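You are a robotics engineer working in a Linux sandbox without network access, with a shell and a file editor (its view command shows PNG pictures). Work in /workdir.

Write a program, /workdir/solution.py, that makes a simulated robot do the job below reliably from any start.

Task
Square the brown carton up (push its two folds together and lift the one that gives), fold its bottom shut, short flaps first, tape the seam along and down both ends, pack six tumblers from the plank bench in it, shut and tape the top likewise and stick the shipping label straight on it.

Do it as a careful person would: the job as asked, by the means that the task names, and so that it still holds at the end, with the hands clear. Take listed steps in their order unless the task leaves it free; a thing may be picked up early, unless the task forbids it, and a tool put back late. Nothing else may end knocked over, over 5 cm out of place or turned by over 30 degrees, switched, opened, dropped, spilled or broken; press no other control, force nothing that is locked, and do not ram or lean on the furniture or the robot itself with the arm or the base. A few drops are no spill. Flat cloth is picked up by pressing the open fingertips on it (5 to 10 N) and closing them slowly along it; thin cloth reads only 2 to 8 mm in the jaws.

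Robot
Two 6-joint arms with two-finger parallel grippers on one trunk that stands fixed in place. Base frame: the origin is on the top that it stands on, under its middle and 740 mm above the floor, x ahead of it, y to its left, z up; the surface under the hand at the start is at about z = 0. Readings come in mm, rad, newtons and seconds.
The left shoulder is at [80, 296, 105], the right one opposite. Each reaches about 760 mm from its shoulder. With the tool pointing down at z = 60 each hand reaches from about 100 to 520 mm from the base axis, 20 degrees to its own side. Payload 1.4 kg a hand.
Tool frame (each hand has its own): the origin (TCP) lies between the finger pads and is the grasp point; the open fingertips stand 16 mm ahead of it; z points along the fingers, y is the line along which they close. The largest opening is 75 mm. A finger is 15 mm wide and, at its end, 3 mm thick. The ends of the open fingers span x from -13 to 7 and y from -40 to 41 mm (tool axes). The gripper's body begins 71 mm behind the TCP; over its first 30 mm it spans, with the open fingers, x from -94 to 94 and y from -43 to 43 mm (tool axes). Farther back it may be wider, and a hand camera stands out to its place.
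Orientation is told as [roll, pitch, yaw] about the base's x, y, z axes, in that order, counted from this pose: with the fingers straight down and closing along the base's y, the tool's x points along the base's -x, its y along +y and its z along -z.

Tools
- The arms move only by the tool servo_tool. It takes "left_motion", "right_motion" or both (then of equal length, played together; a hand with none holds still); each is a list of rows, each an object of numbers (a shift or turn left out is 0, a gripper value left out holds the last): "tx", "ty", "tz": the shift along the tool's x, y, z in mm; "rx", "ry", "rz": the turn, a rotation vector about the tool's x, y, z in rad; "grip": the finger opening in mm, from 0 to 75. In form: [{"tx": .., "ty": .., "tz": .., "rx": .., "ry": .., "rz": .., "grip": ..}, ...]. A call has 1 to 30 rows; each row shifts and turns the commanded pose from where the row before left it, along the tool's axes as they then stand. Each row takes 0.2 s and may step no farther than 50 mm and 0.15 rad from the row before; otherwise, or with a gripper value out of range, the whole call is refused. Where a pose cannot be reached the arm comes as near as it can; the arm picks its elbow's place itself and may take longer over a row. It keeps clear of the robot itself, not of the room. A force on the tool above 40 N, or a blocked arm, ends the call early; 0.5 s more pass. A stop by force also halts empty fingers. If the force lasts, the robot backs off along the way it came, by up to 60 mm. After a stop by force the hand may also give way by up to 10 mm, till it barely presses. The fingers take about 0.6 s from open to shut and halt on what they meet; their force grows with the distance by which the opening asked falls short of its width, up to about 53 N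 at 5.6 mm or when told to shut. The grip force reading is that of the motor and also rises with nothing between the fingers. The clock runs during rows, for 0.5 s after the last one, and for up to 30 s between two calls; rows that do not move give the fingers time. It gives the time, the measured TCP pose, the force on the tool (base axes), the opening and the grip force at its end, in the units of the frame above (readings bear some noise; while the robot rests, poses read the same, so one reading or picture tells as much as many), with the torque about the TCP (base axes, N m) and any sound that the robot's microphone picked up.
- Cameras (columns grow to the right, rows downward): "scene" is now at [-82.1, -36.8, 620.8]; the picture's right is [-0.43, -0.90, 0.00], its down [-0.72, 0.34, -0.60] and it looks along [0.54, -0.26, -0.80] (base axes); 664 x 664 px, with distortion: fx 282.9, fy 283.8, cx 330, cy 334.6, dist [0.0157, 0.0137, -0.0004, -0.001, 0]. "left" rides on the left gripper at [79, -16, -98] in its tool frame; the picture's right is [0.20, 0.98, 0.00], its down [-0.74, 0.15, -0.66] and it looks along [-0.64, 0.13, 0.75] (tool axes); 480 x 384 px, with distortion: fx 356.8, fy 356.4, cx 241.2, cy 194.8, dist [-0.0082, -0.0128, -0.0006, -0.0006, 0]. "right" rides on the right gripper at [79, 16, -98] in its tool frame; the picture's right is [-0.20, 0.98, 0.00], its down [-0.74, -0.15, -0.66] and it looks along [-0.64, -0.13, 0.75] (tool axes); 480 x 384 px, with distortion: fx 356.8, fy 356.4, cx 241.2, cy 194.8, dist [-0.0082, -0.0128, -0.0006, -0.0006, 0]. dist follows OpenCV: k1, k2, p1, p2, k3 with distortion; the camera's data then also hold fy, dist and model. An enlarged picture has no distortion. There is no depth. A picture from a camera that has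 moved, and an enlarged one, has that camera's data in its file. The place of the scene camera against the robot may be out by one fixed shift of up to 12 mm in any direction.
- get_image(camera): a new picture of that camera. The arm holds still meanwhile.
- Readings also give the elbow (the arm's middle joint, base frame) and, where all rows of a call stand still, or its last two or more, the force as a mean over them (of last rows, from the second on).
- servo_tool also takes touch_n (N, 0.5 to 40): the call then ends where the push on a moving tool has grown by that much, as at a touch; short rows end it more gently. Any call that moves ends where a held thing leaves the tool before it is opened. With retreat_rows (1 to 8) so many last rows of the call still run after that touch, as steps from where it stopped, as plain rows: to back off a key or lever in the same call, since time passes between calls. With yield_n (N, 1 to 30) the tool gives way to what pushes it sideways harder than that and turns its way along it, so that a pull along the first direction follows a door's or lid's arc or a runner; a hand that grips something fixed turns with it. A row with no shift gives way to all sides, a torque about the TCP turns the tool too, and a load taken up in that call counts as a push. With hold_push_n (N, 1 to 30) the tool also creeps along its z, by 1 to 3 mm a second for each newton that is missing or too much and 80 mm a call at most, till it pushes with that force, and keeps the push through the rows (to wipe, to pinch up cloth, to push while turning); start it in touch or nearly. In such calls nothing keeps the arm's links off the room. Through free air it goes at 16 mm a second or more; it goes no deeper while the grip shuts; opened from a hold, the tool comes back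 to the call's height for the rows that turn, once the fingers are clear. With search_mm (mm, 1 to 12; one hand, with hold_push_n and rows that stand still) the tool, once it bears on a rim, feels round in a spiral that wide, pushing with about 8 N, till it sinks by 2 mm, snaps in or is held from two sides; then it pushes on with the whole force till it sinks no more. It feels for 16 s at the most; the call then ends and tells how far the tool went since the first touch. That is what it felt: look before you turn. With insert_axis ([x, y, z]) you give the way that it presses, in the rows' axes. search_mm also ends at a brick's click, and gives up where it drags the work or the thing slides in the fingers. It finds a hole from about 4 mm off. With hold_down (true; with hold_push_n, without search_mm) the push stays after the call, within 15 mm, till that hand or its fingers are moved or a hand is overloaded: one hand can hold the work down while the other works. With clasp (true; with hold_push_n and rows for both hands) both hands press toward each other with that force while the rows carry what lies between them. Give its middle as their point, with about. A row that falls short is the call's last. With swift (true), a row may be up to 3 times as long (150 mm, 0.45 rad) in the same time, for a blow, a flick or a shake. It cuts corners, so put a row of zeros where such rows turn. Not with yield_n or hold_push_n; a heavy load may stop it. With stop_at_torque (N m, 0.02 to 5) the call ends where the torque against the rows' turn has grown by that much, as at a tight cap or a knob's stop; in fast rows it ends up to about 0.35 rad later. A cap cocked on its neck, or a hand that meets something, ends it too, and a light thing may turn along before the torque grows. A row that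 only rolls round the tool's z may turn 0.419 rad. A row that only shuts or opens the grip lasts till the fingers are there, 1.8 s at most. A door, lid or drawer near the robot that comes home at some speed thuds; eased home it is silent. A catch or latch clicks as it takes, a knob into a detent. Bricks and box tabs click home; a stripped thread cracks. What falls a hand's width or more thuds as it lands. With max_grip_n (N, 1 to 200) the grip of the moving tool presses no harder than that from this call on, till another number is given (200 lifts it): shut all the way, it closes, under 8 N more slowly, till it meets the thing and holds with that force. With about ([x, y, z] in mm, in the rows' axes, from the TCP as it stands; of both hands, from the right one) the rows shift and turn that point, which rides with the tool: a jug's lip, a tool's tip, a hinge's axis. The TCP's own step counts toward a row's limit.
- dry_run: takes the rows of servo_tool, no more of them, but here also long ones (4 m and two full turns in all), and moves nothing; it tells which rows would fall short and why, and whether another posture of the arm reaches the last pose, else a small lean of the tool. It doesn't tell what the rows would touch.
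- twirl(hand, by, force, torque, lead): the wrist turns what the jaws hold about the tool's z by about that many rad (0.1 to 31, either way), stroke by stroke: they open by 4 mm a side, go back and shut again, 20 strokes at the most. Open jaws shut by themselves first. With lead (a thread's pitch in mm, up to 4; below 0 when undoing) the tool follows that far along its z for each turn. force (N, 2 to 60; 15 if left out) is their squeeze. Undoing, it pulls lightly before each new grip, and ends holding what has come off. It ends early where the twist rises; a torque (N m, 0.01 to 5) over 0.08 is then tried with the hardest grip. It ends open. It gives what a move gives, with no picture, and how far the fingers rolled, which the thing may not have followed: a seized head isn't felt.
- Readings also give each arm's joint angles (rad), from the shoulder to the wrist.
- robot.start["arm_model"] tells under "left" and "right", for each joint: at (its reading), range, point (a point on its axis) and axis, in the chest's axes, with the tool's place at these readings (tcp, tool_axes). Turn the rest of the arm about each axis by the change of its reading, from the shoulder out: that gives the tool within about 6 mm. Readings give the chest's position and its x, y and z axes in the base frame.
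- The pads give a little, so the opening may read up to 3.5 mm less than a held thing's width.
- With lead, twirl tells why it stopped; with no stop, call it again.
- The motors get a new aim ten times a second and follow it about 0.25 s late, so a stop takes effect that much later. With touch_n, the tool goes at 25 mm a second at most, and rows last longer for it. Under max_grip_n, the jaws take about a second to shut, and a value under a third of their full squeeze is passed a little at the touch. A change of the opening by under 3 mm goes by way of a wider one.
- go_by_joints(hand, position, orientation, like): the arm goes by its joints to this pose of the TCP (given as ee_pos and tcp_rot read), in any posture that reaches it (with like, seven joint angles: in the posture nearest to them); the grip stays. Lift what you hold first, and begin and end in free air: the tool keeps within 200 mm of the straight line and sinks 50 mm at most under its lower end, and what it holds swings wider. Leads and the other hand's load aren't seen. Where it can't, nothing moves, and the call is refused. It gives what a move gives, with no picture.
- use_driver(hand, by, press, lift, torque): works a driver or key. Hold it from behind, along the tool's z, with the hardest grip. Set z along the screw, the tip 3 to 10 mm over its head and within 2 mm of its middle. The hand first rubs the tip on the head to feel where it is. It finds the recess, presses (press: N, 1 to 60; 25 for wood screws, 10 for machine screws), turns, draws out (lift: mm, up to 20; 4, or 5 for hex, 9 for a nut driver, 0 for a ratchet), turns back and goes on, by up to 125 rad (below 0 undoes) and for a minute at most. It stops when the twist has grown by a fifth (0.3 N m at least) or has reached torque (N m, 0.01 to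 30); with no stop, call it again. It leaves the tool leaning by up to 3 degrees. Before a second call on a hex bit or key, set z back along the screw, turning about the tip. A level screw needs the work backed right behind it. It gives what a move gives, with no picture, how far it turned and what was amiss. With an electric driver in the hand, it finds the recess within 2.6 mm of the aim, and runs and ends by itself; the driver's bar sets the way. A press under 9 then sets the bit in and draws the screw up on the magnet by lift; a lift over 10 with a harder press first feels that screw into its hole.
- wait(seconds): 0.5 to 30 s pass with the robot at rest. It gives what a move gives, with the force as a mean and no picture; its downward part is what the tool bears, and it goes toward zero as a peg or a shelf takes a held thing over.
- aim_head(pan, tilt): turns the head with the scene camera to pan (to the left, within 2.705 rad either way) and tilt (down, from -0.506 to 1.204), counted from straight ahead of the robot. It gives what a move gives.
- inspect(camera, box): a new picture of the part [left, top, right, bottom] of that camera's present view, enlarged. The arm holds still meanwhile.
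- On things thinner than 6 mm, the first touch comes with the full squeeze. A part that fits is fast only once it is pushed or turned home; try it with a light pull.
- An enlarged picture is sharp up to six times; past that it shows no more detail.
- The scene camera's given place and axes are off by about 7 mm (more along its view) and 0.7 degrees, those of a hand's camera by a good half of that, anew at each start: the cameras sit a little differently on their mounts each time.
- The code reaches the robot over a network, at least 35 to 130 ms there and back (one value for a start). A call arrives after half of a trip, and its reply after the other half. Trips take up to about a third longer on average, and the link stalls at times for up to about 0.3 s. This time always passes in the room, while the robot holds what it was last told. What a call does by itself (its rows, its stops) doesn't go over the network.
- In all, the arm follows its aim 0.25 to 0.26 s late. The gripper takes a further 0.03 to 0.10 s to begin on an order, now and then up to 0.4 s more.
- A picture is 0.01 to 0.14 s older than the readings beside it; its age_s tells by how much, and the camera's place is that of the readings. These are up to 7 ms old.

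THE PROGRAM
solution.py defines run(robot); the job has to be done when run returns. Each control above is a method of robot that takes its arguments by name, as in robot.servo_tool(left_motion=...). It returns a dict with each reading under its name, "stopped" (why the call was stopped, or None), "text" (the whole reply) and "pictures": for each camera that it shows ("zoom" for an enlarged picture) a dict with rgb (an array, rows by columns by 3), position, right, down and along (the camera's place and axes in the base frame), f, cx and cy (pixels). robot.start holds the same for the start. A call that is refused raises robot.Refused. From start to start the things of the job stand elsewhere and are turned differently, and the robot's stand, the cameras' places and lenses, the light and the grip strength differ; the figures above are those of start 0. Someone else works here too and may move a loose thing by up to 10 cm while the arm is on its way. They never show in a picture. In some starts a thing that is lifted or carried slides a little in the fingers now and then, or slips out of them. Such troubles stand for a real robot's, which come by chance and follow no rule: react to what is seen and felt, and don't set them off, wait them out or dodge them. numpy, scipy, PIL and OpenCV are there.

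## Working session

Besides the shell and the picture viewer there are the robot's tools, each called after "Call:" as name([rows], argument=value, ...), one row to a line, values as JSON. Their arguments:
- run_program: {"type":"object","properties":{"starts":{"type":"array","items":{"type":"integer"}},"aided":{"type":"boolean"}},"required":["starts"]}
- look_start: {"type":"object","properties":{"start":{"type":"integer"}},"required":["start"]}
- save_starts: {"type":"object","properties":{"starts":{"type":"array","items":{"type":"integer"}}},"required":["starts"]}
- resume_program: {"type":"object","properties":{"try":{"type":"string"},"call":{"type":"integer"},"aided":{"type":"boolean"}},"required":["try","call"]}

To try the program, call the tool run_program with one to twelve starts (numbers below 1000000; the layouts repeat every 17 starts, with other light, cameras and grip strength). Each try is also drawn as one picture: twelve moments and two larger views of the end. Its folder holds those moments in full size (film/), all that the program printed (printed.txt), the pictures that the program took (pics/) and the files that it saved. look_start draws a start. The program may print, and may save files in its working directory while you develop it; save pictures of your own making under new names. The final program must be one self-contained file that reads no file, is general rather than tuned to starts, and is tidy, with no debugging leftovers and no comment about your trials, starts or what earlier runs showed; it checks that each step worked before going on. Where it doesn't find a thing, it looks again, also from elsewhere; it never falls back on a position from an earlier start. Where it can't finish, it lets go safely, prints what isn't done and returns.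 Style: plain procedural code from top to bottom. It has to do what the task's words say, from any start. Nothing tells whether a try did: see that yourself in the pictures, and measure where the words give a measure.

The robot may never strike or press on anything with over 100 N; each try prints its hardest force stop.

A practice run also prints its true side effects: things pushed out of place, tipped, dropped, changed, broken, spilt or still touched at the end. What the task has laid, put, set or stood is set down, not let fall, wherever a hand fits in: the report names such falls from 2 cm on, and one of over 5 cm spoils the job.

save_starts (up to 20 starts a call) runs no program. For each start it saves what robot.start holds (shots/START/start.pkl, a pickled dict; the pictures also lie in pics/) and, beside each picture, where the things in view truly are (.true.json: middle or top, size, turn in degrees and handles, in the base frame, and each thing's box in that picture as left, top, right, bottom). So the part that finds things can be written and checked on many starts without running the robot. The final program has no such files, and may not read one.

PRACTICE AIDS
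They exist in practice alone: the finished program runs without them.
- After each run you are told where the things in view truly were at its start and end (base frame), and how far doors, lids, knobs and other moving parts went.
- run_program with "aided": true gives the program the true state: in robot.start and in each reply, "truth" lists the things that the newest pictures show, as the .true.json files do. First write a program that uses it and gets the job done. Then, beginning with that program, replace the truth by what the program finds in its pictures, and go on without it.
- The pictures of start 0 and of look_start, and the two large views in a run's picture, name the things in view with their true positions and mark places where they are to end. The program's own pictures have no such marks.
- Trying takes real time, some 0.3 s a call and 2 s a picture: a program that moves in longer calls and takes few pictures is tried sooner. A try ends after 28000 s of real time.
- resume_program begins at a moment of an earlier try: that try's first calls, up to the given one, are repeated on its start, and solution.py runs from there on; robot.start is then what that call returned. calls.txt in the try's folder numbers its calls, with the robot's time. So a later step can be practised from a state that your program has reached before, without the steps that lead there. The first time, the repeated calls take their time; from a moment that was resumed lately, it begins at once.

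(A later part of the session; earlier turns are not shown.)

```bash
cd /workdir; ls; wc -l src/*.py
```

```text
__pycache__
b
build.py
calib0.py
calib1.py
cam.py
dd
dev.py
dev_old.py
devlib.py
dry.py
dry_old.py
e.py
e_full.py
e_gun.py
kin.py
layouts.pkl
mc
mont.py
mot.py
o
pickcal.py
pics
plan.py
runs
sheet.py
shots
solution.py
src
src_old
start0
sub.py
t.py
t2.py
t3.py
v
woods.pkl
   161 src/a_kin.py
   254 src/b_move.py
   179 src/b_room.py
   110 src/c_cam.py
    90 src/d_cal.py
   381 src/e_see.py
    85 src/e_see2.py
   209 src/f_look.py
   158 src/g_shift.py
   270 src/h_tumbler.py
   162 src/i_turn.py
   110 src/j_flaps.py
   363 src/k_tape.py
   142 src/l_label.py
   275 src/z_job.py
  2949 total
```

```bash
cd /workdir; cat src/k_tape.py
```

```text
# ---------------------------------------------------------------- taping

PALM, PALM_PUSH = vec(7, 0, 10), 13.0
GUN_GRIP = pose((25, 0, -2), np.diag([1.0, -1, -1]) @ ry(0.17))
GUN_OUTLINE = np.vstack([ring_of(radius, centre + z * Z, count) for z in (-26, 26)
                         for centre, radius, count in ((ROLL, ROLL_RADIUS, 10), (ROLLER, 12, 4), (vec(219, -9, 0), 3, 1))]
                        + [(u, 0, z) for u in (-64, 0) for z in (-16, 16)])
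GUN_PARTS, GUN_OPENING, GUN_WEIGHT, GUN_BALANCE = ('gun', 'handle'), 48, 3.6, vec(105, 10, 0)


def gun_grasp_room(gun):
    grasp = gun @ GUN_GRIP
    return roomiest('right', [[grasp, raised('right', grasp, 100)]], GUN_OPENING, GUN_PARTS)[0]


def confirm_gun():
    """Finds the gun's handle in the right hand's camera, close to where it was."""
    gun = STATE['gun']
    seen, _ = fit_gun(view := look('right'), gun)
    values, inside = sample(view, apply(seen, level_grid(-50, 45, -5, 5, 4, 14)), red_parts(view).astype(np.float32))
    red = values[inside].mean() if inside.any() else 0
    offset = apply(inverse(gun) @ seen, GUN_GRIP[:3, 3]) - GUN_GRIP[:3, 3]
    print('confirm gun', round(red, 2), offset.round(1), np.degrees(apart(seen, gun)[1]).round(1))  # DEV
    if red < 0.5 or np.linalg.norm(offset) > 14 or apart(seen, gun)[1] > 0.1:
        raise Trouble('the tape gun has been moved')
    return shifted(gun, gun[:3, :3] @ offset)


def gun_dragged(gun, spot, shift):
    """Where the gun ends when one spot of it is taken along by that shift: it swings till its friction trails."""
    friction = GUN_BALANCE + 17 * X * (shift @ rz(bearing(gun[:3, 3]))[:, 0] < 0)
    for _ in range(10):
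        swung = 1.4e-4 * np.cross(gun[:3, :3] @ (spot - friction), shift / 10)[2]
        gun = shifted(gun @ pose(spot, rz(swung)) @ pose(-spot), shift / 10)
    return gun


def tip_drag(spots, _):
    """Poses for the shut fingertips on these spots, as steep as the reach allows: their pads grip only when steep."""
    way = []
    for spot in spots:
        poses = (fingers_at(spot, leaning(bearing(spot), tilt), DRAG_TIP) for tilt in np.arange(0.3, 0.76, 0.05))
        way.append(next((T for T in poses if reach_margin('right', T) > 0.07 and true_joints('right', T)[2] > 0.7), None))
        if way[-1] is None:
            return None
    return [raised('right', way[0], 50), *way, raised('right', way[-1], 50)], 0, DRAG_TIP


def edge_drag(spots, short):
    """Poses for the hand on its side, which reaches farther: the upper finger's pad on these spots, that short of the
    roll's middle, the lower finger before the roll."""
    before = max(31, 63 - short)
    point = vec(1.5, np.hypot(before, 39) / 2, 16)
    way = [fingers_at(spot, leaning(bearing(spot), np.arctan2(39, before)) @ rz(np.pi / 2), point) for spot in spots]
    if all(reach_margin('right', T) > 0.025 for T in way):
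        ends = [shifted(way[k], rz(bearing(spots[k])) @ (-24, 0, 27)) for k in (0, -1)]
        return [ends[0], *way, ends[1]], 2 * point[1], point
    return None


def touch_gun(way, point):
    """Sets a point of the hand lightly on the gun, and gives how much higher than expected that reads."""
    move(step=10, right=[between(way[1], way[0], 0.3), pushing('right', way[1], -3 * Z, point)])
    return apply(where('right'), point)[2] - apply(way[1], point)[2]


def slide_gun(way, opening, point):
    """Presses a point of the hand on the gun and takes it along, in one go that begins and ends with a light touch. Near
    the edge of the roll, the hand's camera first checks where it has come down."""
    travel({'right': opening}, right=way[0])
    level = touch_gun(way, point)
    if opening:
        seen, share = fit_gun(look('right'), shifted(STATE['gun'], level * Z))
        off = (apply(seen @ inverse(STATE['gun']) @ way[1], point) - apply(where('right'), point)) * [1, 1, 0]
        print('   landed', off.round(), round(share, 2), round(level))  # DEV
        if share > 0.3 and 5 < np.linalg.norm(off) < 30:
            way = [shifted(T, off) for T in way]
            level = touch_gun(way, point)
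    level = np.clip(level, -12, 10) * Z
    stretch = [shifted(T, level) for T in way[1:-1] + way[-2:-1]]
    pull = BENCH_FRICTION * (8 + GUN_WEIGHT) * unit(apply(stretch[-1], point) - apply(stretch[0], point))
    forces = [-8 * Z] + [pull - 8 * Z] * len(stretch) + [-3 * Z]
    move(step=30, right=[pushing('right', T, force, point) for T, force in zip([stretch[0], *stretch, stretch[-1]], forces)])
    print('   slid', level[2].round(), (apply(where('right'), point) - apply(stretch[-1], point)).round())  # DEV
    move(step=15, right=[between(way[-2], way[-1], 0.25), way[-1]])


def drag_gun(goal):
    """Slides the gun a stretch toward the goal, pressing on that spot of its roll which lets it swing the right way.
    Tells whether there was a way to get it closer."""
    def miss(T):
        return np.linalg.norm(apply(T, GUN_BALANCE) - apply(goal, GUN_BALANCE)) + 150 * apart(T, goal)[1]

    gun, options = STATE['gun'], []
    outward = rz(bearing(apply(gun, ROLL)) - yaw_of(gun))
    holds = [(tip_drag, off, (np.linalg.norm(off - 6 * X) / 15) ** 4) for off in patch(-30, 30, -30, 30, 6) if off @ off < 900]
    holds += [(edge_drag, vec(-short, side, 0), 12 + short / 2 + abs(side) / 2) for short in (10, 20, 31, 37) for side in range(-20, 16, 5)]
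    for length, (poses, off, risk) in itertools.product((160, 130, 100, 70, 40), holds):
        spot = ROLL + outward @ off + 26 * Z
        shift = apply(goal, spot) - apply(gun, spot)
        shift *= min(1, length / np.linalg.norm(shift))
        end = gun_dragged(gun, spot, shift)
        if miss(end) < miss(gun) - 12 and (poses is tip_drag or length <= 130):
            spots = np.linspace(apply(gun, spot), apply(end, spot), 2 + int(np.linalg.norm(shift) / 25))
            options.append((miss(end) + risk, poses, spots, -off[0], end))
    boxes = [box for name, box in STATE['solids'].items() if name not in GUN_PARTS]
    for _, poses, spots, short, end in sorted(options, key=lambda option: option[0]):
        plan = poses(spots, short)
        if (plan and roomiest('right', [plan[0]], plan[1], GUN_PARTS)[0] > 2
                and sweep_room(frames_along([gun, end], 60), GUN_OUTLINE, boxes) > 10):
            print('drag gun', poses.__name__, (outward.T @ (apply(inverse(gun), spots[0]) - ROLL)).round(), (spots[-1] - spots[0]).round(), end[:2, 3].round(), np.degrees(yaw_of(end)).round())  # DEV
            slide_gun(*plan)
            note_gun(end)
            see_gun()
            return True
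    return False


def gun_berth():
    """The nearest place where the hand can grip the gun from above, and to which it has a free way."""
    def on_bench(T):
        grid, free = STATE['wood']
        return apart(T, STATE['homes']['gun'])[0] < 45 or free.ravel()[np.linalg.norm(grid - apply(T, 60 * X), axis=2).argmin()] > 60

    gun = STATE['gun']
    if gun_grasp_room(gun) > 17:
        return gun
    boxes = [box for name, box in STATE['solids'].items() if name not in GUN_PARTS] + WORK_ZONE
    goals = (shifted(gun, shift) @ place(0, 0, turn) for turn in (0, -15, 15, -30, 30) for shift in patch(-480, 60, -150, 480, 30))
    goals = sorted((T for T in goals if 165 < base_distance('right', T[:3, 3]) < 410), key=lambda T: np.dot(apart(T, gun), (1, 150)))
    return next((T for T in goals if on_bench(T) and sweep_room(frames_along([gun, T], 60), GUN_OUTLINE, boxes) > 20
                 and gun_grasp_room(T) > 22), gun)


def gun_lane():
    """The part of the bench that the gun will be slid over, once the carton and the tumblers are gone from it."""
    solids = STATE['solids']
    STATE['solids'] = {name: box for name, box in solids.items() if name != 'carton' and name not in STATE['tumblers']}
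    berth = gun_berth()
    STATE['solids'] = solids
    return [solid(T, (-64, 250), (-50, 100), (0, 100)) for T in frames_along([STATE['gun'], berth], 60) if berth is not STATE['gun']]


def draw_gun_near():
    """Slides the gun over the bench till the hand can grip it from above."""
    for _ in range(8):
        berth = gun_berth()
        print('gun goal', berth[:2, 3], np.degrees(yaw_of(berth)))  # DEV
        if berth is STATE['gun'] or not drag_gun(berth):
            break
    if gun_grasp_room(STATE['gun']) < 3:
        raise Trouble('the tape gun cannot be brought within reach')


def note_gun_grip(grip):
    STATE['gun grip'] = grip
    STATE['held']['right'] = apply(inverse(grip), GUN_OUTLINE)
    STATE['load']['right'] = (GUN_WEIGHT, apply(inverse(grip), GUN_BALANCE))


def take_gun():
    see_gun()
    draw_gun_near()
    travel({'right': GUN_OPENING}, right=raised('right', STATE['gun'] @ GUN_GRIP, 80))
    gun = confirm_gun()
    grasp = gun @ GUN_GRIP
    move(step=15, right=shifted(grasp, 30 * Z))
    steer('right', grasp, within=2.5)
    if not 17 < set_grip('right', 0, max_grip_n=200) < 27:
        set_grip('right', GUN_OPENING)
        raise Trouble('the fingers have missed the tape gun')
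    held = inverse(gun) @ where('right')
    STATE['holding']['right'] = ('gun', gun, None)
    note_gun_grip(pose((held[0, 3], 0, held[2, 3]), np.diag([1.0, -1, -1]) @ ry(np.arcsin(held[0, 2]))))
    for part in GUN_PARTS:
        del STATE['solids'][part]
    move(step=15, right=[shifted(grasp, 30 * Z), raised('right', grasp, 100)])


def put_gun_down():
    gun = STATE['holding']['right'][1]
    spot = gun @ STATE['gun grip']
    travel(right=raised('right', spot, 100))
    move(step=15, right=shifted(spot, 25 * Z))
    lead = steer('right', shifted(spot, 10 * Z), within=3)
    move(step=5, right=shifted(spot, lead - 4 * Z))
    STATE['load']['right'] = (0, None)
    move(step=5, right=shifted(spot, lead))
    let_go('right', GUN_OPENING)
    note_gun(gun)
    move(step=20, right=[shifted(spot, 30 * Z), raised('right', spot, 80)])


def tape_end_in(view, gun):
    """How far along and across the gun the tape round its roller lies from where it should, and how surely."""
    sight = apply(inverse(gun), view['T'][:3, 3]) - ROLLER
    rim = ROLLER + 12 * unit(np.cross(Z, sight)) * np.sign(-sight[1])
    grid = level_grid(-60, 45, -70, 70, 0.5) @ rx(np.pi / 2).T
    shares = cv2.morphologyEx(tape_shares(view, apply(gun, rim + grid)), cv2.MORPH_OPEN, np.ones((5, 41)))
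    shares = cv2.morphologyEx(shares, cv2.MORPH_CLOSE, np.ones((45, 1)))  # bridges the gloss on the roller
    tape = np.zeros((121, 129), np.float32)
    tape[36:], tape[60:, 16:-16], tape[36:60, 16:-16] = -1, 1, -1
    scores = cv2.filter2D(shares - 0.5, -1, tape / np.abs(tape).sum())
    return grid[scores > scores.max() - 0.005].mean(0), scores.max()


def let_gun_hang():
    """Eases the grip till the gun's weight has drawn it straight. The hand leans by the angle that friction still holds."""
    upright = aim('right')
    move(right=upright @ pose(R=ry(-0.45)))
    for force in (28, 18, 12):
        set_grip('right', 0, max_grip_n=force)
        pause(1)
    set_grip('right', 0, max_grip_n=200)
    move(right=upright)


def true_up_gun():
    """Sees how the upright gun has slid and swung in the fingers, and allows for it."""
    grip = STATE['gun grip']
    for tried in range(3):
        if tried:
            let_gun_hang()
        gun = where('right') @ inverse(grip)
        (along, _, sideways), score = tape_end_in(look_at(corners(gun, (170, 290), (-44,), (-70, 70))), gun)
        print('gun along, sideways', along.round(1), sideways.round(1), score.round(2))  # DEV
        if score > 0.25 and abs(sideways) < 35:
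            note_gun_grip(pose(grip[:3, 3] - along * X, ry(sideways / 190) @ grip[:3, :3]))
            if abs(along) < 30:
                return
            break
    raise Trouble('the tape gun is not in the hand as it should be')


def gun_pose(carton, along, z, slope):
    """The gun with its roller that far along the seam toward the robot, its handle raised by slope (degrees)."""
    c, s = np.cos(np.radians(slope)), np.sin(np.radians(slope))
    return carton @ fingers_at((-along, 0, z), np.array([[c, s, 0], [0, 0, -1], [-s, c, 0]]), ROLLER) @ STATE['gun grip']


def palm_spot(top, spots, opening):
    """The roomiest of these (x, y, lean, yaw) for laying the left hand's fingers on the carton, straight edges down."""
    ways = ([STATE['carton'] @ on_wall(vec(x, y, top + 4), rz(yaw) @ -Y, 0 * Z, lean)] for x, y, lean, yaw in spots)
    margin, way = roomiest('left', ways, opening, ['carton'], extra=lambda T: pushing_room('left', T, -PALM_PUSH * Z, opening))
    print('palm', margin)  # DEV
    return way[0]


def hold_flaps_shut(top):
    """Lays the open left fingers across the seam, and gives that pose. The near finger comes down last, since its tip
    would butt against the edge of the right flap."""
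    def press(down, z, back, roll):
        T = shifted(across, z * Z + back * sideways) @ pose(far_tip, rz(-roll)) @ pose(-far_tip)
        return pushing('left', T, -down * Z, PALM)

    forward, sideways, far_tip = STATE['carton'][:3, 0], STATE['carton'][:3, 1], vec(7, 25, 16)
    for y in (-22, -31, -16):
        across = palm_spot(top, [(-44, y, 0.1 if top > 130 else 0.17, -0.4)], 50)
        travel({'left': 50}, left=press(0, 75, 0, 0.3))
        confirm_carton()
        move(step=10, left=[press(*station) for station in (
            (1, 45, 0, 0.3), (1, 22, 7, 0.3), (1, 10, 9, 0.3), (4, 0, 9, 0.3), (7, 0, 9, 0.25), (7, 0, 9, 0))])
        print('   palm at', tip_in(STATE['carton'], 'left').round() - top * Z)  # DEV
        lean_on('left', 2 * forward - PALM_PUSH * Z, PALM)
        print('   palm at', tip_in(STATE['carton'], 'left').round() - top * Z)  # DEV
        if apply(where('left'), TIP)[2] < top + 12:
            return shifted(across, 9 * sideways)
        move(step=12, left=[where('left'), press(0, 75, 0, 0.3)])
    raise Trouble('the flaps do not go down under the hand')


def tape_seam(shut, depth):
    """The left hand holds the flaps shut; the gun rolls up the far end, along the seam and down the near end, that deep
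    on both. Tells whether it laid one unbroken strip and cut it off."""
    top, forward, sideways = shut['height'] + 47.5, STATE['carton'][:3, 0], STATE['carton'][:3, 1]
    offset = np.zeros(3)

    def roller():
        return apply(inverse(STATE['gun grip']), ROLLER)

    def reached():
        return tip_in(STATE['carton'], 'right', roller()) - top * Z

    def roll(*stations):
        """Each station: along, height over the top, slope, and the pushes toward the robot and down."""
        carton = STATE['carton'] @ pose(offset)
        move(step=7, turn=0.06, right=[pushing('right', gun_pose(carton, along, top + z, slope), -onward * forward - down * Z, roller())
                                       for along, z, slope, onward, down in stations])
        offset[1] = np.clip(offset[1] - 0.6 * reached()[1], -15, 15)
        print('   roll', stations[-1], reached().round(), offset.round(), STATE['reading'].get('heard') or '')  # DEV
        return str(STATE['reading'].get('heard'))

    def roll_on_top(along, slope):
        heard = roll((along, 12, slope, 1, 5.3))
        if along + reached()[0] > 22:
            roll((-reached()[0], 45, slope, 0, 0), (-200, 45, 88, 0, 0))  # tears the tape off while the carton is held
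            raise Trouble('the roller is caught')
        offset[0] = np.clip(offset[0] - 0.5 * (along + reached()[0]), -12, 12)
        offset[2] = np.clip(reached()[2] - 12, -12, 12)
        return heard

    def press(down, z=0):
        return pushing('left', shifted(beside, z * Z), -down * Z)

    across = hold_flaps_shut(top)
    view, bare = carton_view(STATE['carton'], shut, 20), shut | {'taped': False}
    carton, support, skew = fit_skewed(view, bare, fit_carton(view, bare, STATE['carton'], 16, 0.08)[0])
    DEV_CARTON(carton, [support, skew])  # DEV
    if support < 0.55:
        raise Trouble('the carton does not stand shut under the hand')
    note_carton(carton, STATE['shape'], skew)
    STATE['solids']['carton'] = solid(carton, (-105, 105), (-75, 75), (0, top))
    beside = palm_spot(top, [(10, 55, lean, yaw) for yaw in (-0.5, -0.7, -0.3) for lean in (0.5, 0.65)], 10)
    travel(right=gun_pose(carton, -130, top + 40, 88))
    true_up_gun()
    for push in (5.5, 7.5, None):
        if push is None:
            roll((-130, 40, 88, 0, 0))
            raise Trouble('the tape does not take on the far end')
        roll((-130, -depth, 88, 0, 0))
        heard = roll((-116, -depth, 88, 0, 0), (-116, -depth, 88, 1.5, -0.5), (-116, -depth, 88, 3, -1), (-116, -depth, 88, push, -1))
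        heard += roll((-116, -25, 88, push, -0.5))
        middle = roll((-116, -4, 88, push, -0.5))
        if 'rip' in heard + middle:
            break
        roll((-130, -4, 88, 0, 0))
    middle += roll((-116, -4, 88, 1.5, 0))
    offset[0] = np.clip(reached()[0] - 114, -6, 6)
    middle += roll((-116, 8, 88, 1.5, -1))
    for hop in (20, 28, 36):
        middle += roll((-112, hop, 88, 0.5, -1), (-94, hop, 88, 0, 0))
        if reached()[0] < 102:
            break
    middle += roll((-94, 12, 88, 0.5, 3)) + roll_on_top(-88, 88) + roll_on_top(-48, 88)
    snap()  # DEV
    move(step=12, left=[pushing('left', across, -2 * Z, PALM), shifted(across, 20 * Z - 9 * sideways)])
    move(step=12, grips={'left': 10}, left=[press(0, 25), press(4), press(7)])
    lean_on('left', -PALM_PUSH * Z)
    for station in ((-10, 70), (35, 55), (70, 42), (92, 35)):
        middle += roll_on_top(*station)
    middle += roll((102, 12, 30, 1, 4.5), (112, 12, 30, 1, 1), (128, 8, 30, 0, 0))
    offset[[0, 2]] = 0, offset[2] / 2
    middle += roll((128, -15, 30, 0, 0))
    lean_on('left', -2 * forward - PALM_PUSH * Z)
    middle += roll((116, -15, 30, -3, 0.5), (116, -15, 30, -6, 0.7), (116, -27, 30, -6, 0.7))
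    roll((116, -depth, 30, -6, 0.7))
    snap()  # DEV
    down = reached()[2] < 14 - depth
    cut = any('snap' in roll((116, -depth, slope, -4, 0)) for slope in (42, 52, 62))
    roll((135, -depth, 50, 0, 0), (145, 30, 55, 0, 0))
    move(step=15, left=[press(2), press(0, 60)])
    return down and cut and 'rip' in middle and 'snap' not in middle


def tape_shows():
    """Whether the last picture of the carton shows tape all along the seam and down the near end."""
    top = STATE['shape']['height'] + 48
    lines = ([(x, y, top) for x in range(-96, 97, 6) for y in (-12, 12)], [(-104, y, top - z) for z in range(6, 33, 4) for y in (-12, 12)])
    shares = [tape_shares(STATE['carton view'], apply(STATE['carton'], [line])).mean() for line in lines]
    print('tape shows', shares)  # DEV
    return shares[0] > 0.9 and shares[1] > 0.8
```

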